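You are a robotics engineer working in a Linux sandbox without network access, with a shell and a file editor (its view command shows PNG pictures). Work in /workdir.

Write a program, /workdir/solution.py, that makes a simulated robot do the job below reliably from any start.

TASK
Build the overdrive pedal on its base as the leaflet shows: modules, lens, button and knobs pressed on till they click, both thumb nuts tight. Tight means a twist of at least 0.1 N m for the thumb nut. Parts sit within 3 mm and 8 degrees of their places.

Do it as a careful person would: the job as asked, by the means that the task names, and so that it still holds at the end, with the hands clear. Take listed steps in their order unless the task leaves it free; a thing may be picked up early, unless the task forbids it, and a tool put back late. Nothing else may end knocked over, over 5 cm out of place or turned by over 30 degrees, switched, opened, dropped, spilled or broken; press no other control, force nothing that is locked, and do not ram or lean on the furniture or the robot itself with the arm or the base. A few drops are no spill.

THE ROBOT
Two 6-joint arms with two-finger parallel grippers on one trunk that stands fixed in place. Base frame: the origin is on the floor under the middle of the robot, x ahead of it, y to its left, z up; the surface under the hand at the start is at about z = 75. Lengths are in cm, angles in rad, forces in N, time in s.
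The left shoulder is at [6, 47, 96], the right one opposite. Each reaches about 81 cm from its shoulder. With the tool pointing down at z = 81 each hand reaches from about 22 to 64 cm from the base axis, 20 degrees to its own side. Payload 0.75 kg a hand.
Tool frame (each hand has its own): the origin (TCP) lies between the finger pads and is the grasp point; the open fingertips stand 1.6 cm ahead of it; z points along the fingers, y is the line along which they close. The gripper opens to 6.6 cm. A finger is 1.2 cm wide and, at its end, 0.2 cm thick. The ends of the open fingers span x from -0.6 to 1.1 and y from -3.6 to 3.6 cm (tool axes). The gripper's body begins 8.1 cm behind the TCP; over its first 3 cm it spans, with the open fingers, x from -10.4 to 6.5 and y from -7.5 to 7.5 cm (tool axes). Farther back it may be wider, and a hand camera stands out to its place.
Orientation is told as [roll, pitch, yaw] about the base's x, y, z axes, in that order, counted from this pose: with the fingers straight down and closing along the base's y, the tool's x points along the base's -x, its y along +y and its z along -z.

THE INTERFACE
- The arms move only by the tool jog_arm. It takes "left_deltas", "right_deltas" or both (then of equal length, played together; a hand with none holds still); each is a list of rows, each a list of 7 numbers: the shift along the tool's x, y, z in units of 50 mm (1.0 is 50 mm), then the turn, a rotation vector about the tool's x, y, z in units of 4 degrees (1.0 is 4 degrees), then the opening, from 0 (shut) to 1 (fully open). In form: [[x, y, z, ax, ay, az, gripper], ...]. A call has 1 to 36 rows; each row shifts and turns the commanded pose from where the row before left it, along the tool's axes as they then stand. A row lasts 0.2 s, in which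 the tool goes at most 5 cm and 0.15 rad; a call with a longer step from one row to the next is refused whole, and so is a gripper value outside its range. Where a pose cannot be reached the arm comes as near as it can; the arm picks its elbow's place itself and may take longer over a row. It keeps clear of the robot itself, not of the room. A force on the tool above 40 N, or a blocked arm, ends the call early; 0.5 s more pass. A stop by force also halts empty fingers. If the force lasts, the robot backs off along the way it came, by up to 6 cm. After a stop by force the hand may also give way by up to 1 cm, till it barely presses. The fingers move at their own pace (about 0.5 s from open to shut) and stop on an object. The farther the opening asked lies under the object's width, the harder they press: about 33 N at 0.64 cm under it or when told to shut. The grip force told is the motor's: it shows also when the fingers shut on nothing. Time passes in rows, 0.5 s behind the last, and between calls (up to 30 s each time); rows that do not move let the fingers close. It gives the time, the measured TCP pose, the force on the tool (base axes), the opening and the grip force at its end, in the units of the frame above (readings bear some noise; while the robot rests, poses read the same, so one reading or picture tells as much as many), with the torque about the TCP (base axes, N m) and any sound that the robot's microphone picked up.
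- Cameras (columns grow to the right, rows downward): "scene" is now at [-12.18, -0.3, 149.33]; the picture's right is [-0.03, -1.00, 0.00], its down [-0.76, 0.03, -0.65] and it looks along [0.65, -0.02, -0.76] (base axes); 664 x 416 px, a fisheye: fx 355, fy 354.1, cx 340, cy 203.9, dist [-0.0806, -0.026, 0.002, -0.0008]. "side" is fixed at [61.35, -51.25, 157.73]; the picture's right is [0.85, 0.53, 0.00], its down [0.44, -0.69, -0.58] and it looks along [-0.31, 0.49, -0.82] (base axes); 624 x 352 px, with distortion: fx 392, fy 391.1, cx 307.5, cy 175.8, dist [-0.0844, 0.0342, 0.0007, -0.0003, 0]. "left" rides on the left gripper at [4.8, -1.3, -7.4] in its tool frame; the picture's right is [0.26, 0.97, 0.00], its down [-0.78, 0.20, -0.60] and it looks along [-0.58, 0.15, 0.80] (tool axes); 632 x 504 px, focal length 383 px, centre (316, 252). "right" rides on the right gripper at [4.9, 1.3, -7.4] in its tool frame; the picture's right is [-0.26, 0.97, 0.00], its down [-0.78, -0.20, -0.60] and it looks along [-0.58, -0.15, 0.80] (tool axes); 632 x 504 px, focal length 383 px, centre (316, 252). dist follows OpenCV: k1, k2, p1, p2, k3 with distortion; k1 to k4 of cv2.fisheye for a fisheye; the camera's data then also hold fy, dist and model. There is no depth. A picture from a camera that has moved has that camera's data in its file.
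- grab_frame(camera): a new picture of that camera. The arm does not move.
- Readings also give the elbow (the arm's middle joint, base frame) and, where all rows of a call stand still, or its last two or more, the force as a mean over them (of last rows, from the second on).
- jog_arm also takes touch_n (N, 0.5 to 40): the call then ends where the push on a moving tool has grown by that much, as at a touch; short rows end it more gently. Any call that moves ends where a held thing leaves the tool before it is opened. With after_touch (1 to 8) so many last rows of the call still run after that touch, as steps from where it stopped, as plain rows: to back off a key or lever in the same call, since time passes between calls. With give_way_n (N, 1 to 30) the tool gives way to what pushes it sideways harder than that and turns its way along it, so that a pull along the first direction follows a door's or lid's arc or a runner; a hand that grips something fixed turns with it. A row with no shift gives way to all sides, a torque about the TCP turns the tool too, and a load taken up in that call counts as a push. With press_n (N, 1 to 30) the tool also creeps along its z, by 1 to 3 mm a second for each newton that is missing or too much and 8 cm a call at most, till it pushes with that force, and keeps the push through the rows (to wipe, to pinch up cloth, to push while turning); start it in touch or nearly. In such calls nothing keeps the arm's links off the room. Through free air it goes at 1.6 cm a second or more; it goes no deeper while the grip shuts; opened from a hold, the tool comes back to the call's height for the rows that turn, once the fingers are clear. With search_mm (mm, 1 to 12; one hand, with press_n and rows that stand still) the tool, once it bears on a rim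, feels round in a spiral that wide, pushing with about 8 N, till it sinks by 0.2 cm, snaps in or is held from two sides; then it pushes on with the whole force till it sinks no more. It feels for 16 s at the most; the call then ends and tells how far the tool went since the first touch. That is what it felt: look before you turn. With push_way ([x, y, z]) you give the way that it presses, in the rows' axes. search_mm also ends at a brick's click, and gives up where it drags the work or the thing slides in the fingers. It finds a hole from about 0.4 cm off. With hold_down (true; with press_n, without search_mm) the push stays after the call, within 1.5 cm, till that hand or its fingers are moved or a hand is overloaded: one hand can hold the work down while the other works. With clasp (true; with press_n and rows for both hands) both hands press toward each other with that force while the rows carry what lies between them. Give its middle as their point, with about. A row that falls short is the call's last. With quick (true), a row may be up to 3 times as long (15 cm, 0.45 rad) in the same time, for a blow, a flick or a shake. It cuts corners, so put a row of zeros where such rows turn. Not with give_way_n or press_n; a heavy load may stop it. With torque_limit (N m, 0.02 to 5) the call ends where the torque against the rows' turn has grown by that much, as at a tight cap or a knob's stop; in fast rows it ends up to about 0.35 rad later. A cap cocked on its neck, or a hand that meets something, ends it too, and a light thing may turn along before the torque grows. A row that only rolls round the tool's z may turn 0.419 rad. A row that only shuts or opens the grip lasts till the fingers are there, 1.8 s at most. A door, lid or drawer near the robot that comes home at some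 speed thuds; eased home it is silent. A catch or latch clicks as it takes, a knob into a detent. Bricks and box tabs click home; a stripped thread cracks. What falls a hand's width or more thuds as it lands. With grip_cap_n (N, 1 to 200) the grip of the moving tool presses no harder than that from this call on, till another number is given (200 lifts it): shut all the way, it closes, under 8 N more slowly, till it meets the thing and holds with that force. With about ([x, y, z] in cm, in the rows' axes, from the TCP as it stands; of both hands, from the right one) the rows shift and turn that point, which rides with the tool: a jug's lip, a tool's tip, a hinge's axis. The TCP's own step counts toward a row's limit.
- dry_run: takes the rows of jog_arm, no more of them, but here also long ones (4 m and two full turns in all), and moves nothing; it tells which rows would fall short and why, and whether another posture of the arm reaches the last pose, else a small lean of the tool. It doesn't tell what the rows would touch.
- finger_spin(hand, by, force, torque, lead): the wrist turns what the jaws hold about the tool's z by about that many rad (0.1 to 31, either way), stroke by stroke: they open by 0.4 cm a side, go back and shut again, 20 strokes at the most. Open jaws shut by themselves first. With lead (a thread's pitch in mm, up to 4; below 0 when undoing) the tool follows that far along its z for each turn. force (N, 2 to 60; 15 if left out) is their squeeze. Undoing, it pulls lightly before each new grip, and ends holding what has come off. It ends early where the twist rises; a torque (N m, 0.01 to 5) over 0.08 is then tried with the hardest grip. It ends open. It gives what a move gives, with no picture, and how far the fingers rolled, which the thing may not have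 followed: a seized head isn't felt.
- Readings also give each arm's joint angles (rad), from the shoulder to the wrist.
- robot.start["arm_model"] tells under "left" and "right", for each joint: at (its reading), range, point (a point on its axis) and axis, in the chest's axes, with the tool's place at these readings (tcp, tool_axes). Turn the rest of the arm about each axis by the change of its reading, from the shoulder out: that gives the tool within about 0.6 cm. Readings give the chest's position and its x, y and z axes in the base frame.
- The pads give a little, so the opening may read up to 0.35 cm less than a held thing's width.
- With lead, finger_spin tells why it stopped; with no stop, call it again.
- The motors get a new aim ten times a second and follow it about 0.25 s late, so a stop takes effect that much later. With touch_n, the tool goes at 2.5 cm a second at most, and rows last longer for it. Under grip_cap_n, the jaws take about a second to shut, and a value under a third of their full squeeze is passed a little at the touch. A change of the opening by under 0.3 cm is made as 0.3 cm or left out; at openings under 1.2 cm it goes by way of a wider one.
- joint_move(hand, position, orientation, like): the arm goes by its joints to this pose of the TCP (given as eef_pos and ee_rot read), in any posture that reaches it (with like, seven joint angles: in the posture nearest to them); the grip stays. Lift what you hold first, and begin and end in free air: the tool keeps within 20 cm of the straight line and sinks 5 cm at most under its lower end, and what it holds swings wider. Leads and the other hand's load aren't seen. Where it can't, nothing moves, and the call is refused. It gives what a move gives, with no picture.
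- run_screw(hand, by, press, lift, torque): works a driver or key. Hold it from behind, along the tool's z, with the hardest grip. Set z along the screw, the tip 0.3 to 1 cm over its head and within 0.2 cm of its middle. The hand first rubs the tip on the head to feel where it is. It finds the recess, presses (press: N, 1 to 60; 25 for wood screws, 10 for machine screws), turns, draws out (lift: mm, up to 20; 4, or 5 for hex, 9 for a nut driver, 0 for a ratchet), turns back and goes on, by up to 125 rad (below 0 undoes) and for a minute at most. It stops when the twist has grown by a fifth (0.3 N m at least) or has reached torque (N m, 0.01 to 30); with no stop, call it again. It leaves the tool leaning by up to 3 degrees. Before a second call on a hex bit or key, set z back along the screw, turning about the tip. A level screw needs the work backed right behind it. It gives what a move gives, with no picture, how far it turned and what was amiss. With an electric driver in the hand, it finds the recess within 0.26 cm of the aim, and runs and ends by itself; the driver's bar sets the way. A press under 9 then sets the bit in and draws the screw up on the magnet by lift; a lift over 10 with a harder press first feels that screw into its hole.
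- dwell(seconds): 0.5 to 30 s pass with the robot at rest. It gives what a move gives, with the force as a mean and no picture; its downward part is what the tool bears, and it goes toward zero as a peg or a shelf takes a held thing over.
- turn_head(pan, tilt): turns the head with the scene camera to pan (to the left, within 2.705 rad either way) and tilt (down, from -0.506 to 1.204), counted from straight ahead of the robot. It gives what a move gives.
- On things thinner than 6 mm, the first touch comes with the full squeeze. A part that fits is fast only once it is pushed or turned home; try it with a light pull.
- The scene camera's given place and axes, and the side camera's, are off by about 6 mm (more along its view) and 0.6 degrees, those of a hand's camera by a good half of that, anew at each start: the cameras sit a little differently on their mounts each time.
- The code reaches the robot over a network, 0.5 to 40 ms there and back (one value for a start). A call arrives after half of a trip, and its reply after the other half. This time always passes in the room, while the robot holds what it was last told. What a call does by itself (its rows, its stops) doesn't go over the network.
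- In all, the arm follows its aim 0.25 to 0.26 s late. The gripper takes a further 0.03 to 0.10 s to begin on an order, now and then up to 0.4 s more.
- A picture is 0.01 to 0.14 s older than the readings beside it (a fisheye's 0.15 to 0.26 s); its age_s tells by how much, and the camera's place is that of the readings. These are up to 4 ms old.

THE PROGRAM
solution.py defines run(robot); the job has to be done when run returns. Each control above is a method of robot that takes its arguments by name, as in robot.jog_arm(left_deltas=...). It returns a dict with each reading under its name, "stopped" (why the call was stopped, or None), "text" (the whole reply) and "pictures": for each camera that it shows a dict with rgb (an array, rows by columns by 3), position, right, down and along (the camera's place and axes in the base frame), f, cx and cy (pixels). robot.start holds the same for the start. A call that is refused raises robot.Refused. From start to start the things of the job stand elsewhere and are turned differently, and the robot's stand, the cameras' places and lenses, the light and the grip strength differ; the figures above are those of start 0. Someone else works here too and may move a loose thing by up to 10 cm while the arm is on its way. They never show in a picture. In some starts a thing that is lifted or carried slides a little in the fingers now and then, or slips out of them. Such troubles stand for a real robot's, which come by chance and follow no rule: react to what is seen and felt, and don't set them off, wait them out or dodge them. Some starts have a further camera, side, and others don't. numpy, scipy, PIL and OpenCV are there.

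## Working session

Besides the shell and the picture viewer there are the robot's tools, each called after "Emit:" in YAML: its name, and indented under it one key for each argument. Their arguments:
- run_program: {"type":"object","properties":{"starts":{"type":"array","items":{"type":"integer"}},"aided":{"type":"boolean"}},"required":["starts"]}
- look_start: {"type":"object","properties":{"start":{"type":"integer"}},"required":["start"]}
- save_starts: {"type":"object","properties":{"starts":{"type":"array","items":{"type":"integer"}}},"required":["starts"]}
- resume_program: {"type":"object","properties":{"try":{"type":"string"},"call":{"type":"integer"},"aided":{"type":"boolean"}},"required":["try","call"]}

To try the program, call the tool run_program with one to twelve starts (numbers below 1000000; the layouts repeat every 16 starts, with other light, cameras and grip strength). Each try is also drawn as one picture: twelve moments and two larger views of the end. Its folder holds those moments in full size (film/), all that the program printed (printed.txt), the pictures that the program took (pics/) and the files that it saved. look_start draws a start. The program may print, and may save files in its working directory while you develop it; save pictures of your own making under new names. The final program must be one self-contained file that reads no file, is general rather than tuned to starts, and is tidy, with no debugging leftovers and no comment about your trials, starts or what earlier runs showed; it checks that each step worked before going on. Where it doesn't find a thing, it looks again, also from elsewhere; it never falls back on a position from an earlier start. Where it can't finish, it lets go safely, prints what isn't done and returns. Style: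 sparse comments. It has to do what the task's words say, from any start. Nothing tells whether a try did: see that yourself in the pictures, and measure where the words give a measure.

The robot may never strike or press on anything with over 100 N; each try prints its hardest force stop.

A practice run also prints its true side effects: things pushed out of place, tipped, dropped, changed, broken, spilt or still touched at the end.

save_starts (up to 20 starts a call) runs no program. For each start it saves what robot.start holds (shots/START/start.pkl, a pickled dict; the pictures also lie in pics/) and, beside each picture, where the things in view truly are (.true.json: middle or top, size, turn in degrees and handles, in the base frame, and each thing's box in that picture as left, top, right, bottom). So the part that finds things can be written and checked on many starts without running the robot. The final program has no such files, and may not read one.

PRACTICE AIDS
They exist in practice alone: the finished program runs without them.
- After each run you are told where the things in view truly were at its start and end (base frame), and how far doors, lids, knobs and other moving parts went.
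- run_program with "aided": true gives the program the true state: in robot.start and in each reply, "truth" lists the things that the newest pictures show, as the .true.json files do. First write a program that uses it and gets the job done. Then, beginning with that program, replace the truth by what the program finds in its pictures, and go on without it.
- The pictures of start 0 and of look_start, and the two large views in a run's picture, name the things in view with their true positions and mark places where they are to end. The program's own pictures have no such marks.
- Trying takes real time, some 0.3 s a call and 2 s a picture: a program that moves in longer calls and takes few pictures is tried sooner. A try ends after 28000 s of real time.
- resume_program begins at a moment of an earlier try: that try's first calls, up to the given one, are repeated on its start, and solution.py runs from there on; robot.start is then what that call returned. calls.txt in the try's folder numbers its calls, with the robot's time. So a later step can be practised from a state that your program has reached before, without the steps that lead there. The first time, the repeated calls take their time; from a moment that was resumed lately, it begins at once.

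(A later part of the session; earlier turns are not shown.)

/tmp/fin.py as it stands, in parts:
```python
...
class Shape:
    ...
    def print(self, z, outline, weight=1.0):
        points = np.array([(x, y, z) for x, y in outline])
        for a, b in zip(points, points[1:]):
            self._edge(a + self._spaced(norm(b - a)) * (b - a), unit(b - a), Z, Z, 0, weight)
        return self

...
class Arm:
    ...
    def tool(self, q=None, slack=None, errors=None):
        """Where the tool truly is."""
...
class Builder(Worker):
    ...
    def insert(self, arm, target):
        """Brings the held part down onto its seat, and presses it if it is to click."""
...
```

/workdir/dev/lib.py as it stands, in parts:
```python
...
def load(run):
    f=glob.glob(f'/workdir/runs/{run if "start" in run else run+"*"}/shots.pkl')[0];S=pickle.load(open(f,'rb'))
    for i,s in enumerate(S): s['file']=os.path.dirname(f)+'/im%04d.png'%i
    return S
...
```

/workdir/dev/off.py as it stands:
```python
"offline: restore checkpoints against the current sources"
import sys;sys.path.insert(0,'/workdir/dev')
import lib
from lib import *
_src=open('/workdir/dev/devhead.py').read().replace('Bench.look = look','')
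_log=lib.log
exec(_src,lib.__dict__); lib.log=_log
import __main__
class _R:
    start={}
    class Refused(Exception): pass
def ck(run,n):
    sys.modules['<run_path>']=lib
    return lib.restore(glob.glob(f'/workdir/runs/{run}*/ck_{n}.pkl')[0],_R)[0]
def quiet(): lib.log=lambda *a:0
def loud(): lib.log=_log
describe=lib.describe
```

```bash
cd /workdir; cat dev/src/f_find.py dev/src/g_plan.py; cat runs/04[012]*/log.txt | grep -o "heard: [a-z ,]*" | sort | uniq -c
```

```text
# ---------------------------------------------------------------- finding the parts

# spots to look at: ahead of the pedal, out to the arm's side, and the camera's heading
TOURS = [[(-12, 3, 30), (-8, 14, 0), (-8, 25, 10), (-8, 37, 0), (5, 38, 0), (5, 30, 40), (5, 22, 0), (6, 12, 50),
          (3, 25, 90)],
         [(-17, 2, 60), (-17, 14, 30), (-17, 26, 0), (-14, 40, -30), (0, 44, -40), (11, 36, -50), (12, 26, 70),
          (12, 14, -30), (10, 3, 30), (0, 4, 70), (-3, 14, -60)]]


class Chart:
    """Top views of the bench: how much the pictures agree that a colour lies at some height over each spot."""
    CELL = 0.2

    def __init__(self, bench, views, height, names, hiding=()):
        self.frame = bench.base.pose @ turn(Z * np.pi / 2)
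        xs, ys = np.arange(-24, 18, self.CELL), np.arange(-52, 52, self.CELL)
        self.grid = np.stack(np.meshgrid(xs, ys, [0], indexing="ij"), -1)[:, :, 0]
        self.points = apply(self.frame, self.grid)
        self.points[..., 2] = bench.surface(self.points) + height
        self.weight, sums = 0, dict.fromkeys(names, 0)
        for view in views:
            small, back = view.cut((0, 0), view.size, 2), inv(view.pose)
            P = np.float32(apply(back, self.points))
            uv = small.pixel(P)
            weight = sample(small.map("clear"), uv) * ((uv > 1) & (uv < small.size - 2)).all(-1) * (P[..., 2] > 4)
            for thing in hiding:
                some, inner = weight > 0, inv(thing.pose)
                weight[some] *= ~thing.shape.hides(apply(inner, view.pose[:3, 3]), apply(inner, self.points[some]))
            weight *= (20 / np.maximum(norm(P, axis=-1), 20)) ** 3
            self.weight = self.weight + weight
            sums = {name: total + weight * sample(small.map(name), uv) for name, total in sums.items()}
        self.votes = {name: total / (self.weight + 0.1) for name, total in sums.items()}

    def peaks(self, name, length, width, least, most):
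        """Spots and headings at which a patch of this size stands out."""
        n = int((length / 2 + 1.2) / self.CELL)
        u, v = np.mgrid[-n:n + 1, -n:n + 1] * self.CELL
        yaws, scores = np.arange(0, np.pi, 0.8 / length if length > 3 else 4), []
        for yaw in yaws:
            cos, sin = np.cos(yaw), np.sin(yaw)
            out = np.maximum(abs(u * cos + v * sin) - length / 2, abs(v * cos - u * sin) - width / 2)
            body, ring = out < -0.15, (out > 0.5) & (out < 1.1)
            scores.append(cv2.filter2D(self.votes[name], -1, body / body.sum() - 0.7 * ring / ring.sum()))
        score, near = np.max(scores, axis=0), int(width / self.CELL) * 2 + 1
        spots = np.argwhere((score == cv2.dilate(score, np.ones((near, near)))) & (score > least))
        return [(self.points[i, j], heading(self.frame) + yaws[np.argmax([s[i, j] for s in scores])])
                for i, j in sorted(spots, key=lambda spot: -score[tuple(spot)])[:most]]


class Finder(Bench):
    def surface(self, points):
        """The height of what a part at these spots rests on."""
        if self.mat is None:
            return self.level(MAT) + 0 * points[..., 2]
        p = apply(inv(self.mat.pose), points)[..., :2]
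        on = ((p > self.mat.shape.low[0, :2]) & (p < self.mat.shape.high[0, :2])).all(-1)
        height, p = np.where(on, MAT, TABLE), abs(apply(inv(self.base.pose), points))
        for thing in self.fixed():
            if thing is self.base or thing.sort.big:
                x, y, z = thing.shape.high[0]
                top = z + thing.pose[2, 3] - self.level(0)
                height = np.where((p[..., 0] < x) & (p[..., 1] < y), np.maximum(height, top), height)
        return self.level(height)

    def on_mat(self, points):
        return (self.surface(points) > self.level(MAT - 0.1)).all()

    def on_pedal(self, pose):
        return (abs(inv(self.base.pose) @ pose)[:2, 3] < (12, 4)).all()

    def find_mat(self, views):
        """Measures the mat, and sets out the zone behind it that the hands keep out of."""
        chart = Chart(self, views, 0, ["mat"])
        green = chart.votes["mat"] > 0.6
        xs, ys = chart.grid[green.sum(1) * Chart.CELL > 25, 0, 0], chart.grid[0, green.sum(0) * Chart.CELL > 8, 1]
        if len(xs) < 50 or len(ys) < 100:
            raise Trouble("the mat was not made out")
        near, far, right, left = xs.min() - 0.55, xs.max() + 0.55, ys.min() - 0.55, ys.max() + 0.55
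        self.mat = Thing("mat", chart.frame, Shape("wood", 50).box((near, far), (right, left), (TABLE, MAT)))
        low, tall = ([(far + x, y, z) for x, z in side for y in (-70, 70)] for side in (
            [(0.2, TABLE), (0.2, 1.8), (25, 9.5), (25, TABLE)], [(5, TABLE), (15, 42), (30, 42), (30, TABLE)]))
        self.things += [self.mat, Thing("low clutter", chart.frame, Shape("white", 500).block(low)),
                        Thing("tall clutter", chart.frame, Shape("white", 500).block(tall)),
                        Thing("trunk", shift(*self.arms[0].shoulder * (1, 0, 1)), TRUNK)]
        self.wall = np.inf
        log('mat', near, far, right, left)

    def best_views(self, views, centre, radius, most, thing=None):
        """Cuts from those views that show a spot best."""
        probes, ranks = centre + radius * 0.7 * np.array([0 * X, X, Y, -X, -Y, Z * 0.3]), []
        for view in views:
            P = apply(inv(view.pose), probes)
            share = view.shows(P).mean()
            share = share and view.shows(P, self.in_way(view, [thing]) if radius < 5 else ()).mean()
            ranks.append(share ** 3 / max(norm(P[0]), 15) * (share > 0.4))
        return [views[i].around(centre, radius + 1.2) for i in np.argsort(ranks)[::-1][:most] if ranks[i] > 0]

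    def refit(self, shape, pose, views, sigma, reach=(5, 3), thing=None):
        """Fits one shape to several views, each of which may be a little off; gives the pose and how well it fits."""
        def place(x):
            return [inv(view.pose) @ shift(*x[6 + 3 * i:9 + 3 * i]) @ nudge(pose, x[:6])
                    for i, view in enumerate(views)]

        doubts = np.repeat([view.doubt for view in views], 3)
        fit = Fit([(view, shape) for view in views], place, np.r_[sigma, doubts], reach,
                  hiding=lambda view: self.in_way(view, [thing]))
        match = [view.scan(shape, view.pose @ T, 1)[0] for view, T in zip(views, fit.poses)]
        strain = (fit.x[6:] ** 2 / doubts ** 2).mean()
        score = np.average(np.add(fit.support, match), weights=np.add(fit.seen, 1e-6)) / 2 - 0.02 * min(strain, 5)
        return nudge(pose, fit.x[:6]), score

    def judge(self, kind, spot, views, yaw=None, reach=0.6, thing=None):
        """The best way in which a part of this kind could lie near a spot: its score and pose."""
        shape, results = kind.shape, []
        floors = set(self.surface(spot + 0.7 * np.array([X, Y, -X, -Y])))
        floors = {self.level(MAT), self.level(MAT + 1)} if kind.name == "board" else floors
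        for (rest, period), floor in itertools.product(kind.rests, floors):
            if yaw is None or rest[2, 2] < 0.5:
                yaws = np.arange(0, period - 0.01, min(0.5 / shape.radius, 0.3))
            else:
                yaws = yaw + np.add.outer([0, np.pi], np.array([-0.4, 0, 0.4]) / shape.radius).ravel()
            guesses = [slide(views[:4], shape, shift(*spot[:2], floor) @ turn(Z * a) @ rest, reach) for a in yaws]
            results += sorted(guesses, key=lambda guess: -guess[0])[:1 + (period > 4)]
        results.sort(key=lambda guess: -guess[0])
        best = -1, None
        for rough, pose in results[:4]:
            if rough > max(results[0][0] - 0.15, 0.3):
                pose, score = self.refit(shape, pose, views, [0.3, 0.3, 0.04, 0.01, 0.01, 0.15], thing=thing)
                score -= 0.04 * (pose[2, 2] < 0.5 and not kind.flips)
                best = max(best, (score, pose), key=lambda guess: guess[0])
        return best

    def taken(self, point, but=None):
        return any(t is not but and t.kind not in ("mat", "low clutter") and t.pose is not None and t.holds(point, 0.25)
                   for t in self.things)

    def find(self, wanted, views):
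        """Gives a pose to as many of these things as the views show."""
        for big in (True, False):
            kinds = [kind for kind in KINDS.values() if kind.big == big and any(t.kind == kind.name for t in wanted)]
            if not kinds:
                continue
            hiding = [t for t in self.things if t.kind == "cover" and t.pose is not None]
            chart = Chart(self, views, 0.7 + big, {kind.paint for kind in kinds} | {"knots"}, hiding)
            found = []
            for kind in kinds:
                length, width = sorted(kind.size[:2], reverse=True)
                seeds = chart.peaks(kind.paint, length, width, 0.15, kind.count + 6 - 5 * big)
                if "spacer" in kind.name:
                    seeds += [(spot, yaw) for spot, yaw in chart.peaks("knots", 1.4, 1.4, 0.15, 60)
                              if not self.on_mat(spot) and all(norm(spot - p) > 0.5 for p, _ in seeds)]
                for spot, yaw in seeds:
                    cuts = [] if self.taken(spot) else self.best_views(views, spot, kind.shape.radius, 5)
                    if len(cuts) > 1:
                        found.append((*self.judge(kind, spot, cuts, yaw if length > 3 else None, 1.2), kind))
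            for score, pose, kind in sorted(found, key=lambda f: -f[0]):
                thing = next((t for t in wanted if t.kind == kind.name and t.pose is None), None)
                free = pose is not None and not self.taken(apply(pose, kind.shape.middle))
                if free and score > 0.3: log('found' if thing and score > 0.62 else '  rival', kind.name, score, pose[:3, 3], pose[2, :3].round(1))  # dev
                if thing and score > 0.62 and free:
                    thing.pose = pose

    def tour(self, arm, spots):
        views = [self.glance(arm, apply(self.base.pose, np.array([-y * arm.side, x, 0])), 26,
                             hand_pose(-arm.side * yaw * DEG, -15 * DEG)) for x, y, yaw in spots]
        return [view for view in views if view]

    def search(self, things, tours):
        """Goes on tours till these things are found."""
        views = []
        for arm, spots in tours:
            if any(thing.pose is None for thing in things):
                views += self.tour(arm, spots)
                self.find([thing for thing in things if thing.pose is None], views)

    def seek(self, thing):
        """Looks for a part round where it last was, then all over the bench."""
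        tours = [(arm, spots) for spots in TOURS for arm in self.arms]
        if thing.pose is not None:
            arm = min(self.arms, key=lambda arm: norm(arm.shoulder - thing.centre))
            y, x = apply(inv(self.base.pose), thing.centre)[:2] * (-arm.side, 1)
            tours.sort(key=lambda tour: tour[0] is not arm)
            tours.insert(0, (arm, [(x - 5, y, 0), (x + 2, y + 5, 0), (x + 2, y - 5, 40), (x, y, 80), (x - 3, y, -40)]))
        thing.pose, thing.step, thing.sort = None, None, KINDS[thing.kind]
        self.search([thing], tours)
        if thing.pose is None:
            raise Trouble(f"a {thing.kind} was not found")

    def survey(self, views):
        for arm in sorted(self.arms, key=lambda arm: abs(arm.tool()[1, 3])):
            views += self.tour(arm, TOURS[0])
        self.find_mat(views)
        parts = [Thing(kind.name, None) for kind in KINDS.values() for _ in range(kind.count)]
        self.things += parts
        self.find(parts, views)
        self.search(parts, [(arm, spots) for spots in TOURS[::-1] for arm in self.arms])
        board = next(t for t in parts if t.kind == "board")
        if board.pose is not None:
            self.things.append(Thing("rails", board.pose, RAILS))
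        chart = Chart(self, views, 0.3, ["wood"])
        for spot, _ in chart.peaks("wood", 0.6, 0.6, 0.3, 30):
            if not self.taken(spot) and self.on_mat(spot + 1.2 * np.array([X, Y, -X, -Y])):
                self.things.append(Thing("peg", shift(*spot), PEG))
                log('peg', spot)


# ---------------------------------------------------------------- choosing grips

PITCHES = np.arange(-180, 180, 7.5) * DEG


class Stop:
    """A pose at which a part is taken or left, and the grips (arm, place on the part, pitch) that can hold it there."""

    def __init__(self, bench, thing, pose, rise, seated=False, toll=0.0):
        self.bench, self.thing, self.pose, self.rise, self.seated, self.toll = bench, thing, pose, rise, seated, toll
        kind = self.kind = thing.sort
        rim = kind.rim if kind.big or bench.on_pedal(pose) else 0.22
        floor = apply(pose, np.vstack(kind.shape.corners))[:, 2].min() + rim
        self.ways, self.depths, self.known = {}, {}, {}
        variants = pose @ np.array(kind.same)
        for (g, (_, _, extra)), p in itertools.product(enumerate(kind.grips), range(len(PITCHES))):
            T = variants @ self.hand(g, p, 0)
            fit = (abs(T[:, 2, 1]) < 0.2) & (T[:, 2, 2] < -0.54)
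            if not fit.any():
                continue
            tips = apply(T[fit.argmax()], np.array([[PAD - 0.5, 0, TIP], [PAD + 0.5, 0, TIP]]))
            most = min(0.65, (tips[:, 2].min() - floor) / -T[fit.argmax(), 2, 2])
            least = max(0.1 - 0.45 / (abs(np.tan(PITCHES[p])) + 1e-6), -0.2) if kind.round else -0.2
            for arm in bench.arms if most >= least else ():
                wrist = arm.wrist(T)
                stretch = np.maximum(norm(wrist, axis=1), norm(wrist + Z * rise, axis=1))
                facing = -(unit(T[:, :2, 0]) * unit(wrist[:, :2])).sum(1)
                tilt = np.arccos(np.clip(-T[:, 2, 2], -1, 1)) / ((20 if seated else 45) * DEG)
                cost = (tilt ** 2 + extra * (0.5 + seated) + 0.3 * (1 - facing) ** 2
                        + 0.3 * np.maximum(stretch - 57, 0) ** 2 + 2 * max(0.3 - most, 0))
                good = np.flatnonzero(fit & (stretch < 58.9))
                if len(good):
                    self.ways[arm, g, p] = [(cost[i], variants[i]) for i in good[np.argsort(cost[good])]]
                    self.depths[arm, g, p] = most, least

    def hand(self, g, p, depth):
        """The tool's pose in the part's frame, with the fingertips this far past the grip's middle."""
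        return self.kind.grips[g][0] @ turn(Y * (np.pi - PITCHES[p])) @ shift(-PAD, 0, depth - TIP)

    def best(self, grip):
        """The cost, the part's pose, the fingers' opening and their depth for the best hand pose with this grip."""
        if grip not in self.known:
            most, least = self.depths[grip]
            self.known[grip] = self.search(grip, most, 0) or self.search(grip, least, 3) or (np.inf,)
        return self.known[grip]

    def search(self, grip, depth, toll):
        arm, width, hand, found = grip[0], self.kind.grips[grip[1]][1], self.hand(*grip[1:], depth), None
        if self.kind.big and apart(PALMS[arm.side], hand, self.kind.shape, np.eye(4), 1) < 0.5:
            return None
        skip = [self.thing] + [t for t in self.bench.things
                               if t.kind == "low clutter" and (self.kind.big or t.holds(self.pose[:3, 3], 0))]
        for cost, pose in self.ways[grip]:
            T = pose @ hand
            failures = sum(other is arm and norm(gap(P, T) * (1, 1, 1, 8, 8, 8)) < 3 for other, P in self.bench.failed)
            cost += toll + 20 * max(arm.rough_joints(T)[1] - 1.07, 0) + 2 * failures
            if found and cost >= found[0]:
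                continue
            if not all(arm.reaches(shift(0, 0, up) @ T, 59.2, 0.15) for up in (0, self.rise)):
                continue
            for spare, tight in [(0.3, 0)] if self.seated else [(0.6, 0), (0.3, 0.5)]:
                opening, room = min(width + 2 * spare, 6.6), 1.0
                for height in (0, 0.55, self.rise / 2 + 0.3, self.rise):
                    if room >= 0.1:
                        free = self.bench.room(arm, shift(0, 0, height) @ T, opening, skip=skip, limit=room)
                        room = room if height == 0 and free >= 0.1 else free
                total = cost + tight + 4 * max(0.7 - room, 0) ** 2
                if room >= 0.1 and not (found and found[0] <= total):
                    found = total, pose, opening, depth
                if room > 0.4:
                    break
        return found


class Move:
    """Taking a part at one stop and leaving it at another."""

    def __init__(self, start, end, grip, cost):
        self.thing, self.arm, self.width = start.thing, grip[0], start.kind.grips[grip[1]][1]
        self.cost, self.seated, self.rise = cost, end.seated, start.rise
        _, self.source, self.opening, first = start.best(grip)
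        _, self.target, self.release, second = end.best(grip)
        self.hold = inv(start.hand(*grip[1:], min(first, second)))


def first_move(start, ends, stages=()):
    """The first move of the cheapest way to one of the ends, with changes of grip at the stages; or None."""
    stops = [start, *ends, *stages]
    keys = list({grip: None for stop in stops for grip in stop.ways})
    costs = np.array([[stop.ways[grip][0][0] if grip in stop.ways else np.inf for grip in keys] for stop in stops])
    tolls, rows = np.array([[stop.toll] for stop in stops]), np.arange(len(stops))[:, None]
    while keys:
        # leave[n][s, k]: the least cost still to come when grip k leaves the part at stop s, with up to n more moves
        leave, take = [np.where((rows > 0) & (rows <= len(ends)), costs + tolls, np.inf)], []
        for _ in range(3 * bool(stages)):
            take.append(costs + leave[-1].min(0))
            leave.append(np.where(rows > len(ends), costs + tolls + take[-1].min(1, keepdims=True), leave[0]))
        take.append(costs + leave[-1].min(0))
        total, s, path = take[-1][0].min(), 0, []
        if total > 40:
            break
        for n in reversed(range(len(take))):
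            if not 0 < s <= len(ends):
                k = take[n][s].argmin()
                path += [(s, k), (s := leave[n][:, k].argmin(), k)]
        dearer = 0
        for s, k in path:
            if dearer < np.inf:
                cost = stops[s].best(keys[k])[0]
                dearer, costs[s, k] = dearer + cost - costs[s, k], cost
        if dearer < (0.3 if stages else 1e-6):
            return Move(start, stops[path[1][0]], keys[path[0][1]], total)
    return None


class Planner(Finder):
    def clearings(self, thing, near):
        """Spots with free room round them, level with a point; those next to it come first."""
        radius, spots = thing.shape.radius, []
        on_mat = near[2] > self.level(MAT - 0.1)
        others = [t for t in self.things if t is not thing and t.pose is not None and not (on_mat and t is self.mat)]
        ring = (radius + 0.8) * np.array([X, Y, -X, -Y])
        grid = (np.arange(-2.5, 12, 1.0), np.arange(-21, 21.1, 1.5)) if on_mat else ((-1, 1), range(-9, 10, 3))
        for x, y in itertools.product(*grid):
            p = near + (x, y, 0)
            if (abs(self.surface(p + ring) - p[2]) < 0.1).all():
                probes = p + [(0, 0, 0.2), (0, 0, 1.2)]
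                free = min(t.shape.distance(apply(inv(t.pose), probes), 7) for t in others) - radius
                if free > 1:
                    spots.append((np.hypot(x, y) + 3 * max(3 - free, 0), p))
        chosen = []
        for _, p in sorted(spots, key=lambda spot: spot[0]):
            if all(norm(p - other) > 4 for other in chosen):
                chosen.append(p)
        return chosen

    def stages(self, thing, rests):
        """Stops at which a part may be set down to be taken anew."""
        kind, stops = thing.sort, []
        for back, y, floor, count in ((7, 0, MAT, 3), (7, -19, MAT, 2), (7, 19, MAT, 2), (15, 0, TABLE, 2)):
            near = np.array([self.base.pose[0, 3] - back, y, self.level(floor)])
            for spot, (rest, period) in itertools.product(self.clearings(thing, near)[:count], rests):
                toll = 3 + 1.5 * (floor == TABLE) + 2 * (kind.round and rest[2, 2] ** 2 < 0.5)
                toll += 0.15 * max(norm(spot - self.base.centre) - 18, 0)
                stops += [Stop(self, thing, shift(*spot) @ turn(Z * yaw) @ rest, 1.5, toll=toll)
                          for yaw in np.arange(0, period - 0.01, np.pi / 6)]
        return stops

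    def plan(self, thing, goal, rise):
        """The next move toward a part's place: straight there, to a better grip, or of what is in its way."""
        start = Stop(self, thing, thing.pose, max(rise, 2) if norm(thing.pose[:2, 3] - goal[:2, 3]) < 1 else 2.5)
        ends, stages = [Stop(self, thing, goal, rise, True)], []
        move = first_move(start, ends)
        for rests, fair in ((thing.sort.rests[:1], 5), (thing.sort.rests[1:], 12)):
            if rests and not (move and move.cost < fair + 99 * thing.sort.big):
                stages += self.stages(thing, rests)
                move = first_move(start, ends, stages)
        near = [(apart(t.shape, t.pose, thing.shape, thing.pose, 6), t) for t in self.things
                if t.sort and t is not thing and t.pose is not None and not t.step]
        for distance, other in sorted(near, key=lambda pair: pair[0]):
            if move is None and distance < 6:
                spots = [stop for stop in self.stages(other, other.sort.rests)
                         if norm(stop.pose[:3, 3] - thing.centre) > 6 + thing.shape.radius]
                move = first_move(Stop(self, other, other.pose, 2.5), spots)
        if move is None:
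            raise Trouble(f"no grip reaches the {thing.kind}")
        return move
      1 heard: pop
    272 heard: snap
      1 heard: thud 
```

```bash
cd /workdir; nproc
cp -r dev/src dev/src_ctx10
cat > /tmp/t.py <<'E'
import pickle,numpy as np,sys
np.set_printoptions(precision=1,suppress=True,linewidth=220)
sys.path.insert(0,'/workdir/dev')
from off import *
for run,n in (('042_start73',15),('042_start76',14)):
    M=pickle.load(open(f'/workdir/runs/{run}/moves.pkl','rb'))
    b=ck(run,n); b=b[0] if isinstance(b,tuple) else b
    # find runs of >=6 small left moves near the knob
    for i,m in enumerate(M):
        name,start,goal,q,aim,side,n_,f,tq=m
        arm=b.arms[name=='right']
        P=arm.tool(goal)[:3,3]
        tgt=(43.8,-2.2) if '73' in run else (41.2,-0.1)
        if name=='left' and abs(P[0]-tgt[0])<1.5 and abs(P[1]-tgt[1])<1.5 and P[2]<79 and i>len(M)*0.8:
            print(i,P,'miss',(arm.tool(q)[:3,3]-P)*10,'dq',(goal-start)*1e3,'short',(goal-q)*1e3,'side',side,'aim-q',(aim-q)*1e3,f)
    print()
E
python /tmp/t.py 2>&1 | cut -c1-260 | head -60
```

```text
2
387 [43.69 -2.39 78.02] miss [ 1.34  1.49 -0.16] dq [ -0.64  24.04   6.28   6.42 -28.87  -3.44] short [ 1.42  3.59 -7.93  6.26  6.78 -4.15] side [-1.  1.  1.  1. -1. -1.] aim-q [ -5.45  10.25   3.98   8.17   0.34 -10.35] [0.7 0.  0.7]
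388 [43.69 -2.4  78.05] miss [ 0.96  0.79 -0.35] dq [ 1.42  3.59 -9.18  6.26  8.15 -5.06] short [ 1.61 -2.55  4.39  1.62 -4.31 -3.22] side [ 1.  1. -1.  1.  1. -1.] aim-q [  7.7    4.97  -2.2    5.17  -6.23 -10.51] [-3.   3.4  0.8]
389 [43.69 -2.4  78.07] miss [-0.64  0.64 -1.01] dq [ 1.61 -3.31  5.64  1.62 -5.68 -3.22] short [-0.63 -1.91  1.24  1.94 -4.65 -3.56] side [ 1. -1.  1.  1. -1. -1.] aim-q [  5.9  -22.9   11.34   5.98  -9.58 -11.66] [ 0.2 -2.6 -1.9]
390 [43.71 -2.39 78.07] miss [-0.57  0.38 -1.69] dq [-0.92 -1.91  1.24  1.94 -4.65 -3.56] short [-0.57 -1.23 -3.11  0.77  2.43  1.28] side [-0.9 -1.   1.   1.  -1.  -1. ] aim-q [ -6.29 -22.96   7.98   5.17  -4.25  -7.69] [ 3.2 -4.8 -1.1]
391 [43.72 -2.4  78.1 ] miss [-0.07 -0.46  0.56] dq [-0.64 -1.23 -4.36  0.77  3.26  1.45] short [-0.98  0.33  1.18  1.61 -0.31 -7.31] side [-1. -1. -1.  1.  1.  1.] aim-q [ -7.39 -21.3   -5.23   6.28  -3.49  -7.2 ] [ 0.5  0.7 -1.5]
392 [43.7  -2.38 78.07] miss [1.02 0.29 0.77] dq [-0.91  0.45  1.92  1.61  0.11 -7.17] short [ 2.16  0.83  0.69 -2.18  0.18 -1.24] side [-1.    0.9   1.    1.    0.22 -1.  ] aim-q [ -4.55   6.07  10.78   2.97  -4.08 -10.99] [ 0.7 -0.5  1.4]
393 [43.7  -2.36 78.04] miss [-0.04  2.54 -4.1 ] dq [ 2.25  0.97  1.17 -3.15  0.18 -1.33] short [ 1.6  -7.34  2.47  3.69 -7.24 -0.4 ] side [ 1.    1.    1.   -1.    0.35 -1.  ] aim-q [  8.06  -0.74  12.92   2.28 -11.47 -10.51] [-2.   3.2  1. ]
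398 [43.87 -2.28 77.96] miss [0.56 0.62 1.64] dq [ -1.13  31.22   2.11   2.41 -33.73   1.4 ] short [ 0.44  1.79  2.29  2.87 -5.91  0.46] side [-1.  1.  1.  1. -1.  1.] aim-q [ -4.78   4.36  16.12   6.77 -15.91  -0.76] [-0.2  0.7  1.9]
399 [43.86 -2.28 77.96] miss [0.9  0.18 0.32] dq [ 0.64  1.79  2.29  2.87 -5.91  0.46] short [ 1.05  1.97 -3.52  1.38  5.42 -3.34] side [ 0.33  1.    1.    1.   -1.    0.91] aim-q [ 4.41  4.96 10.91  5.98 -6.   -4.8 ] [ 0.   0.6 -0.1]
400 [43.85 -2.3  77.99] miss [-0.02 -2.11  1.3 ] dq [ 1.23  1.97 -4.76  1.38  6.79 -3.76] short [-1.23 -4.94 14.31 -3.36 -7.57 -3.01] side [ 1.  1. -1.  1.  1. -1.] aim-q [  6.32  -1.24  11.79   1.52 -14.3  -12.6 ] [-2.   3.5  0.8]
401 [43.86 -2.3  78.01] miss [ 0.38 -0.29  1.08] dq [-1.03 -5.7  15.55 -4.7  -8.95 -3.03] short [-0.75 -1.88  7.62  3.14 -7.15  5.22] side [-1. -1.  1. -1. -1. -1.] aim-q [ -6.   -27.89  22.24   2.68 -18.18  -5.17] [ 2.6 -2.5 -1.2]
402 [43.85 -2.31 78.  ] miss [ 0.21 -0.63  1.46] dq [-0.81 -1.88  7.62  4.48 -7.15  5.09] short [-0.3   2.12  0.34 -0.08  0.79 -1.  ] side [-1. -1.  1.  1. -1.  1.] aim-q [ -5.88 -24.16  16.61   4.51 -11.99  -1.94] [ 3.1 -3.8 -0.8]
403 [43.84 -2.29 77.96] miss [-0.05  0.87 -0.3 ] dq [-0.4   2.88  0.35 -0.11  1.06 -0.9 ] short [ 0.57  1.68 -4.21  0.75  0.88 -0.63] side [-0.81  1.    0.69 -0.22  1.   -0.99] aim-q [-3.76  4.04  9.65  2.85 -8.47 -9.95] [-1.4  0.5  1.3]
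404 [43.88 -2.31 78.  ] miss [-0.57 -0.28 -0.25] dq [ 0.37  1.68 -5.46  0.58  0.9  -0.64] short [ 0.51  0.46 -1.58 -5.48  1.49  2.96] side [ 0.74  1.   -1.    1.    1.   -1.  ] aim-q [ 5.79  3.38 -1.08 -0.98 -7.79 -6.44] [-2.1  2.3 -0.2]
411 [43.74 -2.41 78.08] miss [ 1.71 -0.6   1.47] dq [ -1.67   8.29  36.41  -0.87 -46.66   1.67] short [  1.79  -6.37  18.28  -1.34 -13.34   1.86] side [-1.    1.    1.   -0.74 -1.    1.  ] aim-q [ -4.19  -2.27  33.    -4.1  -22.66   1.24] [ 0.2 -0.8  0.5]
412 [43.77 -2.41 78.13] miss [ 0.03  1.19 -0.23] dq [  1.5   -7.13  18.27  -1.54 -13.34   1.86] short [  1.     4.64 -10.29   1.04   6.28  -1.72] side [ 1. -1.  1. -1. -1.  1.] aim-q [  7.98 -20.52   6.45  -2.18  -5.13  -1.66] [ 2.2 -2.3 -1.2]
413 [43.75 -2.41 78.11] miss [ 0.24 -1.45  2.18] dq [  1.1    5.4  -11.53   1.51   7.65  -1.94] short [-1.67 -2.24 11.93  1.64 -9.01 -1.74] side [ 1.  1. -1.  1.  1. -1.] aim-q [  5.52   1.05   8.96   1.9  -14.78  -9.75] [-2.4  3.2  1.3]
418 [43.78 -2.53 78.07] miss [-0.71  0.81 -2.06] dq [ -1.84  22.52  11.26   1.22 -33.32   1.7 ] short [  0.18  -6.42   7.23  -1.72 -10.04   1.36] side [-1.  1.  1.  1. -1.  1.] aim-q [ -6.42  -3.82  24.79   1.12 -21.81  -0.19] [-0.8  1.5  0.7]
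419 [43.8  -2.52 78.07] miss [-0.4   0.13 -1.27] dq [ -0.23  -6.42   7.23  -1.7  -10.04   1.78] short [-0.56 -5.36  7.18  0.22 -7.24  0.92] side [-0.47 -1.    1.   -1.   -1.    1.  ] aim-q [ -3.78 -31.77  27.11  -1.52 -21.39  -0.25] [ 1.1 -2.3 -1.7]
420 [43.81 -2.51 78.07] miss [ 0.68  0.27 -0.95] dq [-0.56 -5.36  7.18 -0.16 -7.24  0.94] short [ 1.32 -3.59  4.1  -0.75 -1.56  1.97] side [-1.   -1.    1.   -0.32 -1.    1.  ] aim-q [ -5.31 -31.29  25.53  -1.08 -17.37   1.01] [ 2.3 -3.4 -1.2]
421 [43.78 -2.54 78.07] miss [ 1.    0.53 -0.83] dq [ 1.92 -3.59  4.1  -0.63 -1.56  1.95] short [ 1.96  1.43 -6.4  -0.07  8.99 -1.26] side [ 1. -1.  1. -1. -1.  1.] aim-q [  8.41 -27.46  16.6   -1.98  -7.45  -1.48] [ 3.1 -4.5 -1.3]
422 [43.78 -2.54 78.07] miss [-0.49  0.05 -0.67] dq [ 1.98  1.97 -7.64 -0.18 10.36 -1.21] short [-1.33  1.34 -5.28  2.98  4.56 -1.42] side [ 1.    1.   -1.   -0.37  1.   -1.  ] aim-q [  5.45   0.67  -0.88   2.53  -4.74 -11.25] [-1.3  2.6  0. ]
423 [43.77 -2.54 78.06] miss [ 0.46 -0.58  2.08] dq [-1.51  1.43 -5.28  4.12  4.56 -1.42] short [ 0.84 -1.2   9.91 -3.38 -9.25  8.18] side [-1.  1. -1.  1.  1. -1.] aim-q [ -5.33  -1.27  12.49  -0.88 -17.17  -1.89] [-2.5  3.4  0.6]
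424 [43.8  -2.51 78.04] miss [ 1.09 -0.09  2.29] dq [  0.59  -1.48  11.15  -4.66 -10.62   8.1 ] short [ 1.43 -0.98 10.12 -0.92 -9.95  1.34] side [ 0.29 -1.    1.   -1.   -1.    1.  ] aim-q [  3.49 -29.19  31.43  -3.09 -24.65   1.4 ] [ 1.7 -0.7 -1.1]

475 [41.24 -0.14 77.86] miss [-0.34  0.26 -3.44] dq [ -1.96  22.23  21.09   7.75 -45.67  -4.23] short [ -1.53 -10.4    9.09   4.25  -6.6   -1.76] side [-1.  1.  1.  1. -1. -1.] aim-q [ -3.82   3.96  19.55   5.28  -9.88 -10.48] [-0.3 -1.2  0.6]
476 [41.29 -0.11 77.89] miss [ 0.4  -0.69 -0.09] dq [ -2.47 -10.88   9.09   4.49  -6.6   -2.14] short [-0.7   0.42 -1.67  1.99  6.15  1.22] side [-1. -1.  1.  1. -1. -1.] aim-q [ -3.44 -20.98  10.87   4.13   0.98  -8.04] [ 2.9 -3.5 -1.7]
477 [41.28 -0.1  77.91] miss [ 1.05 -1.68  2.8 ] dq [-0.7   0.52 -2.51  1.99  7.96  1.21] short [-0.43  1.25  6.86  0.48 -1.57  1.29] side [-1.    0.06 -1.    1.    1.    1.  ] aim-q [-3.33 -2.23  0.03  2.95 -0.96  1.82] [-0.9  2.   0.6]
478 [41.27 -0.09 77.87] miss [-0.52 -0.02 -3.1 ] dq [-0.43  1.43  7.71  0.48 -2.28  1.29] short [-0.43 -4.45 -2.07 -0.81  5.74 -1.83] side [-0.85  1.    1.    0.96 -1.    1.  ] aim-q [-2.77  7.94 11.19  1.68  1.79 -0.96] [ 0.7 -0.3  1. ]
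479 [41.28 -0.1  77.92] miss [ 0.65  0.02 -0.08] dq [-0.43 -4.72 -3.09 -0.96  6.45 -1.81] short [-0.6  -2.68  5.    4.92 -3.42 -2.43] side [-0.87 -1.   -1.   -1.    1.   -1.  ] aim-q [ -3.15 -24.3   -0.75   1.15  -2.3  -11.54] [-0.9  0.2 -1.4]
480 [41.28 -0.11 77.89] miss [ 0.56 -1.26  2.45] dq [-0.6  -2.68  6.01  5.07 -4.97 -2.42] short [-0.19  2.13  4.03 -1.13 -1.21 -0.21] side [-1. -1.  1.  1. -1. -1.] aim-q [ -3.15 -20.52  17.24   2.02  -3.89  -9.66] [ 1.7 -3.  -0.7]
481 [41.28 -0.1  77.86] miss [ 0.19  1.24 -3.24] dq [-0.19  2.62  4.03 -1.34 -1.47 -0.22] short [-0.3  -2.73 -6.15  6.29  7.3  -0.48] side [-0.37  1.    1.   -1.   -1.   -0.44] aim-q [-0.63  8.55  8.    3.49  4.29 -7.42] [ 0.7  1.1 -0.4]
487 [41.49  0.12 77.89] miss [-0.08  0.68 -1.33] dq [ -0.87  29.95   0.44  -0.38 -29.1    3.07] short [ 0.39 -0.75 -3.14  0.72  2.35  0.34] side [-1.    1.    0.22 -0.75 -1.    1.  ] aim-q [-3.19  8.91  1.34  0.89  1.39  0.58] [-0.9  0.9  0.1]
488 [41.48  0.11 77.89] miss [ 0.76 -0.89  1.13] dq [ 0.56 -0.33 -4.16  0.77  3.42  0.35] short [ 0.55 -1.66  7.21 -1.38 -3.13  0.37] side [ 0.19 -0.66 -1.    1.    1.    0.7 ] aim-q [  2.15 -18.66   2.74   3.36  -1.6   -0.96] [ 0.3 -0.6 -1. ]
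489 [41.47  0.12 77.88] miss [ 0.59 -0.63  1.97] dq [ 0.55 -1.98  8.22 -1.31 -3.46  0.37] short [-0.49  3.02  0.48  2.22  0.82 -1.56] side [ 1.   -1.    1.   -1.   -1.    0.74] aim-q [  4.5  -19.75  12.1    1.54  -0.56  -2.72] [ 1.4 -1.1 -1.1]
490 [41.46  0.11 77.86] miss [-0.53  0.25 -1.97] dq [-0.26  3.41  0.48  2.33  0.12 -1.66] short [ 0.73 -1.51 -3.62 -3.66  4.37 -1.54] side [-0.52  1.    0.95  1.    0.25 -1.  ] aim-q [ -0.82   8.18   7.54   0.87   4.57 -10.95] [ 1.3 -1.7  1.7]
491 [41.48  0.12 77.91] miss [-0.05  0.14  0.68] dq [ 0.51 -1.87 -4.64 -4.03  6.14 -1.54] short [-0.69  2.27 -2.33  2.45  0.5  -0.2 ] side [ 0.66 -1.   -1.   -1.    1.   -1.  ] aim-q [  2.87 -19.74  -4.46   1.83   1.24  -9.85] [ 0.5 -0.4 -1.3]
516 [41.31 -0.06 77.86] miss [ 0.81 -0.69  0.33] dq [ -1.17  15.51  22.71   1.4  -42.83   2.67] short [-0.72 -3.04  6.89  3.62 -2.31 -2.67] side [-1.  1.  1.  1. -1.  1.] aim-q [-3.01  6.1  15.3   4.6  -4.16  1.63] [ 0.8 -0.4  0.7]
517 [41.34 -0.03 77.86] miss [-0.11  0.01 -0.18] dq [-1.53 -3.04  6.89  3.73 -2.31 -2.81] short [ 0.61  0.07 -0.63 -2.38  0.66 -0.45] side [-1. -1.  1.  1. -1. -1.] aim-q [ -1.83 -20.57   9.04  -0.29  -1.42  -6.19] [ 2.5 -4.7 -0.9]
```

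```bash
cd /workdir; for r in 042_start71 042_start55; do W=200 dev/L $r | sed -n '/CHECKPOINT 15/,/CHECKPOINT 16/p' | grep -v " locate \|sight\|gauge\|at grip" | cut -c1-170; done
```

```text
[2628 c919 p292] CHECKPOINT 15 call 919
[2628 c919 p292] move knob left final 2.25 (42.8,-7.6) yaw -57 pitch 23 st 58.1 -> (42.9,18.1) yaw -60 pitch 23 st 40.2 w 1.68 open 2.9 hold [0.4 0. 1.27] ('T', [42.4, -7
[2647 c933 p294] gripped 1.59 1.68 32.9 [-0.48 0.55 -0.66 0.21 0.14 -0.05]
[2661 c937 p295] watcher at [44.27 4.15 91.14] 95.0 35.0
[2663 c939 p297] near [-2.76 0.68 25.76 -1.03 -0.24 0.59] ('T', [42.3, 18.1, 84.0], -53.0, 2)
[2677 c945 p301] PECK [0. 0.] [0. 0. 0. 0.] [-3.07 -0.89 0.04 -0.57 -0.12 0.24] ('T', [42.3, 17.9, 82.6], -53.0, 1) [-1.2 1.2 7.1]
[2691 c948 p303] PECK [0. 0.] [2.77 0.8 0.41 0. ] [-0.66 0.51 -1.82 -0.55 -0.09 0.7 ] ('T', [42.5, 18.0, 82.4], -53.0, 1) [ 1.6 -0.6 1.5]
[2698 c949 p303] lower 0.04 [ 0.39 -0.1 5.35 -0.72 -0.48 0.58] [-1.3 1. 0.6]
[2703 c950 p303] lower 0.04 [ 0.4 -0.29 4.34 -0.66 -0.54 0.61] [-1. 1.7 0.4]
[2711 c952 p303] lower 0.16 [ 2.41 -1.83 11.63 -1.28 -1.48 0.17] [-2.9 3.2 10.7]
[2718 c954 p303] lower 0.28 [ 0. 0.58 9.66 -1.06 -1.04 0.33] [ 0.1 0.6 -1.2]
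[2729 c956 p303] lower -0.06 [ 0.74 -1.25 10.38 -0.99 -0.67 0.62] [-5.4 5.3 8.9]
[2737 c958 p303] lower 0.1 [ 1.18 -1.68 10.43 -1. -1.11 0.49] [-3.3 2.6 7.7]
[2739 c960 p305] down [ 0.67 -1.69 10.9 -0.88 -0.96 0.53] ('T', [42.7, 17.8, 82.5], -54.0, 5) [-3.3 2.6 7.7]
[2752 c963 p307] PECK [0. 0.] [ 3.14 0.51 -0.29 0. ] [-0.14 0.86 0.3 -0.57 -0.04 0.82] ('T', [42.6, 18.1, 82.6], -53.0, 5) [-2.9 2.5 8.8]
[2765 c966 p309] PECK [0. 0.] [3.2 0.16 0.19 0. ] [-0.11 -0.36 -2.03 -0.55 -0.14 0.79] ('T', [42.6, 17.9, 82.4], -53.0, 5) [ 1.7 -0.4 2. ]
[2773 c967 p309] lower 0.04 [ 0.8 -0.61 6.41 -0.9 -0.4 0.88] [-1.8 0.6 1.3]
[2778 c968 p309] lower 0.04 [ 0.76 -1.05 6.39 -0.81 -0.66 0.38] [-0.6 1.4 1. ]
[2786 c970 p309] lower 0.16 [ 2.6 -1.42 10.72 -1.36 -1.36 0.58] [-3.8 3.7 11.2]
[2794 c972 p309] lower 0.28 [-0.07 -2.43 11.19 -1.32 -1.2 0.55] [-1.3 0.2 7.2]
[2804 c974 p309] lower -0.06 [ 0.4 -1. 6.43 -0.66 -0.42 0.92] [-2.2 0.8 0.7]
[2810 c975 p309] lower -0.06 [ 0.04 -0.71 4.84 -0.59 -0.31 0.37] [-0.1 0. 0.5]
[2818 c977 p309] lower 0.1 [ 2.07 -3.06 10.5 -1.45 -1.24 0.52] [-2.8 1.3 7.4]
[2820 c979 p311] down [ 1.75 -2.99 11.2 -1.25 -1.1 0.56] ('T', [42.8, 17.7, 82.5], -54.0, 4) [-2.8 1.3 7.4]
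[2832 c982 p313] PECK [0.8 0. ] [ 3.24 0.31 -0.14 0. ] [ 0.06 -0.33 -2.76 -0.54 0.02 0.43] ('T', [42.7, 17.9, 82.3], -54.0, 5) [ 0.3 -1.3 0.1]
[2840 c983 p313] lower 0.04 [-0.49 -0.17 4.18 -0.66 -0.65 0.75] [ 1.3 -1.6 1.2]
[2845 c984 p313] lower 0.04 [-0.5 -0.3 4.43 -0.76 -0.58 0.32] [-0.7 -0.3 2. ]
[2853 c986 p313] lower 0.16 [-1.06 -0.56 5.14 -0.74 -0.68 0.51] [-0.1 -0.3 1.5]
[2861 c988 p313] lower 0.28 [ 0.66 -0.93 10.15 -1.45 -1.28 0.5 ] [-3.6 1.9 8. ]
[2871 c990 p313] lower -0.06 [ 2.09 -2.19 11.05 -1.09 -0.99 1.02] [-5.2 4.5 9.9]
[2880 c992 p313] lower 0.1 [ 2.02 -2.44 10.46 -1.47 -1.22 0.64] [-1.1 0.8 5.1]
[2882 c994 p315] down [ 2.66 -2.8 11.53 -1.27 -1.21 0.63] ('T', [42.9, 17.7, 82.6], -54.0, 3) [-1.1 0.8 5.1]
[2895 c997 p317] PECK [0. 0.8] [ 3.54 0.44 -0.49 0. ] [ 0.24 1.17 0.21 -0.36 -0.05 0.5 ] ('T', [42.7, 18.1, 82.6], -54.0, 4) [-2.1 3.1 8.3]
[2908 c1000 p319] PECK [-0.8 0. ] [ 3.44 0.29 -0.1 0. ] [-0.19 -0.18 -0.78 -0.61 -0.37 0.47] ('T', [42.6, 17.9, 82.5], -54.0, 4) [0.8 0. 3.3]
[2920 c1003 p321] PECK [-0. -0.8] [ 3.2 0.36 -0.5 0. ] [ 0.29 -0.94 -1.28 -0.56 -0.25 0.37] ('T', [42.7, 17.9, 82.4], -54.0, 3) [-1.5 3.4 9. ]
[2928 c1004 p321] lower 0.04 [-0.29 -0.16 6.3 -0.94 -0.65 0.53] [ 2.9 -2. 1.7]
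[2933 c1005 p321] lower 0.04 [-0.62 -0.59 4.21 -0.82 -0.59 0.61] [-0.4 2.2 0.6]
[2941 c1007 p321] lower 0.16 [-0.2 -0.62 5.88 -0.9 -0.94 0.38] [-0.1 -0.5 1.7]
[2950 c1009 p321] lower 0.28 [-0.28 -0.06 5.57 -1.04 -0.77 0.74] [-0.2 0.1 1.4]
[2961 c1011 p321] lower -0.06 [-0.04 -0.12 3.93 -0.61 -0.3 0.48] [-1.6 0.1 0.7]
[2963 c1013 p323] REGAUGE knob 0.6 [ 0.12 -0. -0.24 -0. 5.73 -0. ] ('T', [42.7, 18.0, 81.8], -54.0, 6)
[2963 c1013 p323] down [ 0.06 -0.51 4.3 5.41 2.91 0.47] ('T', [42.7, 18.0, 81.8], -54.0, 6) [-1.6 0.1 0.7]
[2971 c1014 p323] push 7.78 [-0.66 0.38 -2.07 -0.2 -0.35 0.59] [ 6.4 -3.3 1.6] False False
[2976 c1015 p323] push 15.56 [-0.78 0.54 -2.83 -0.58 -0.73 1.06] [ 3.8 -1.7 12.2] False False
[2980 c1016 p323] push 24.55 [-1.1 0.74 -3.87 -0.87 -1.08 1.15] [ 4.6 -1.8 22.3] False False
[2985 c1017 p323] < jog_arm {} None heard: snap
[2985 c1017 p323] push 29.47 [-0.88 1.65 -5.18 -0.88 -1.44 1.52] [ 3.1 -2.5 30.7] False True
[2991 c1020 p323] DONE knob ('T', [42.6, 18.0, 81.4], -53.0, 0)
[2991 c1020 p323] CHECKPOINT 16 call 1020
[2705 c957 p303] CHECKPOINT 15 call 957
[2705 c957 p303] move knob left final 2.24 (42.7,-7.5) yaw -60 pitch 23 st 58.1 -> (42.9,18.1) yaw -60 pitch 23 st 40.2 w 1.68 open 2.9 hold [0.4 0. 1.27] ('T', [42.4, -7
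[2724 c972 p305] gripped 1.58 1.68 32.5 [-2.82 2.5 -5.54 0.37 0.53 0.13]
[2739 c976 p306] watcher at [44.26 3.86 91.4 ] 95.0 35.0
[2740 c978 p308] near [-1.48 1.43 27.32 -1.13 -0.38 1.08] ('T', [42.5, 18.2, 84.1], -49.0, 2)
[2753 c984 p312] PECK [0. 0.] [0. 0. 0. 0.] [-2.27 -1.24 -0.1 -0.66 -0.28 0.3 ] ('T', [42.5, 17.9, 82.6], -50.0, 1) [0.3 0.3 5.2]
[2765 c987 p314] PECK [0. 0.] [ 2.04 1.11 -0.42 0. ] [ 0.32 -0.23 -0.8 -0.57 -0.45 0.28] ('T', [42.7, 18.0, 82.5], -50.0, 1) [-0.6 1.6 7. ]
[2777 c990 p316] PECK [0. 0.] [1.86 1.25 0.14 0. ] [-0.5 0.75 -0.86 -0.3 -0.38 0.48] ('T', [42.7, 18.1, 82.5], -50.0, 1) [ 0.2 -0.4 1.5]
[2789 c993 p318] PECK [0. 0.] [ 2.07 0.94 -0.65 0. ] [-0.69 0.24 -1.78 -0.35 -0.44 0.14] ('T', [42.6, 18.1, 82.4], -50.0, 2) [1.7 0.3 0.9]
[2797 c994 p318] lower 0.04 [ 0.09 -0.86 6.27 -0.66 -0.56 0.23] [-2.3 0.9 1.1]
[2802 c995 p318] lower 0.04 [ 0.12 -0.48 4.49 -0.44 -0.55 0.2 ] [-1.5 0.9 1.1]
[2811 c997 p318] lower 0.16 [ 2.57 -1.7 11.25 -1.17 -1.59 0.16] [-2.1 2. 5.8]
[2819 c999 p318] lower 0.28 [ 1.3 -1.6 10.68 -1.18 -1.23 0.23] [-0.3 -0.8 1.3]
[2828 c1001 p318] lower -0.06 [ 2.37 -2.7 10.78 -0.98 -1.09 0.22] [-2.1 1.3 4.8]
[2836 c1003 p318] lower 0.1 [-0.87 0.41 10.79 -0.99 -1.11 0.64] [-4.3 2.5 9.7]
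[2838 c1005 p320] down [-0.63 0.96 11.6 -0.83 -1.04 0.62] ('T', [42.6, 18.1, 82.6], -50.0, 3) [-4.3 2.5 9.7]
[2851 c1008 p322] PECK [0.8 0. ] [ 2.35 0.84 -1.27 0. ] [ 2.87 -0.39 -0.15 -0.55 -0.66 0.57] ('T', [43.0, 18.0, 82.6], -50.0, 3) [-0.7 1.2 6.7]
[2863 c1011 p324] PECK [0. 0.8] [ 1.52 1. -1.12 0. ] [ 0.25 0.19 -1.02 -0.71 -0.39 0.57] ('T', [42.7, 18.0, 82.5], -50.0, 2) [ 0.6 -0.5 2.6]
[2875 c1014 p326] PECK [-0.8 0. ] [ 1.42 1.24 -1.61 0. ] [-1.29 -0.2 -0.15 -0.57 -0.48 0.47] ('T', [42.6, 18.0, 82.6], -50.0, 2) [-1.2 1.6 7.4]
[2885 c1017 p328] PECK [-0. -0.8] [ 1.61 1.32 -1.31 0. ] [-0.1 -0.03 -3.47 -0.44 -0.46 0.29] ('T', [42.7, 18.0, 82.2], -51.0, 2) [ 1.2 -0.2 1.6]
[2891 c1018 p328] lower 0.04 [ 0.78 -0.56 6.77 -0.72 -0.53 0.35] [-1.7 2.5 2.8]
[2900 c1020 p328] lower 0.16 [-0.54 0.02 4.87 -0.82 -0.68 0.62] [ 1.5 -0.9 1.9]
[2909 c1022 p328] lower 0.28 [ 1.08 -1.29 11.18 -0.96 -1.7 0.09] [-2.9 1.7 9. ]
[2918 c1024 p328] lower -0.06 [ 2.08 -1.45 11.14 -0.96 -0.82 0.64] [-3.8 3.5 8.4]
[2926 c1026 p328] lower 0.1 [-0.44 -0.49 8.13 -0.75 -0.93 0.37] [-0.6 -1. 0.8]
[2928 c1028 p330] REGAUGE knob 0.68 [ 0.41 0. -0.64 -0. 5.73 0. ] ('T', [42.7, 18.0, 82.3], -51.0, 4)
[2929 c1028 p330] down [-0.22 -0.23 9. 4.72 2.15 0.45] ('T', [42.7, 18.0, 82.3], -51.0, 4) [-0.6 -1. 0.8]
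[2945 c1031 p332] PECK [1.32 0.72] [ 1.65 1.02 -1.33 0. ] [ 1.21 1.17 -0.1 -0.59 -0.43 0.47] ('T', [42.8, 18.1, 82.6], -51.0, 1) [-2.2 2.8 7.3]
[2958 c1034 p334] PECK [0.04 1.5 ] [ 1.69 0.83 -1.07 0. ] [ 0.23 2.38 -0.1 -0.4 -0.76 0.36] ('T', [42.7, 18.2, 82.6], -51.0, 2) [0.7 1.5 5. ]
[2970 c1037 p336] PECK [-1.28 0.78] [ 1.62 0.48 -1.3 0. ] [-0.58 0.5 -2.48 -0.59 -0.52 0.64] ('T', [42.7, 18.0, 82.3], -51.0, 2) [1.2 0.1 1.6]
[2978 c1038 p336] lower 0.04 [ 0.29 -0.22 4.73 -0.51 -0.94 0.23] [-0.9 0.2 0.7]
[2982 c1039 p336] lower 0.04 [ 0.17 -0.32 4.05 -0.54 -0.83 0.23] [-0.8 -0.1 0.6]
[2984 c1041 p338] down [ 0.11 0.1 4. -0.35 -0.75 0.26] ('T', [42.7, 18.0, 81.8], -52.0, 1) [-0.8 -0.1 0.6]
[2990 c1042 p338] push 7.78 [-0.72 0.58 -1.51 -0.03 -0.34 0.32] [ 4.6 -3. 1.6] False False
[2994 c1043 p338] push 15.56 [-1.31 0.93 -2.7 -0.06 -0.85 0.25] [ 4.4 -2.9 10.5] False False
[2999 c1044 p338] < jog_arm {} None heard: snap
[2999 c1044 p338] push 25.98 [-1.71 0.52 -3.89 0.24 -1.52 0.36] [ 7.7 -6.5 22. ] False True
[3005 c1047 p338] DONE knob ('T', [42.6, 18.1, 81.4], -51.0, 0)
[3005 c1047 p338] CHECKPOINT 16 call 1047
```

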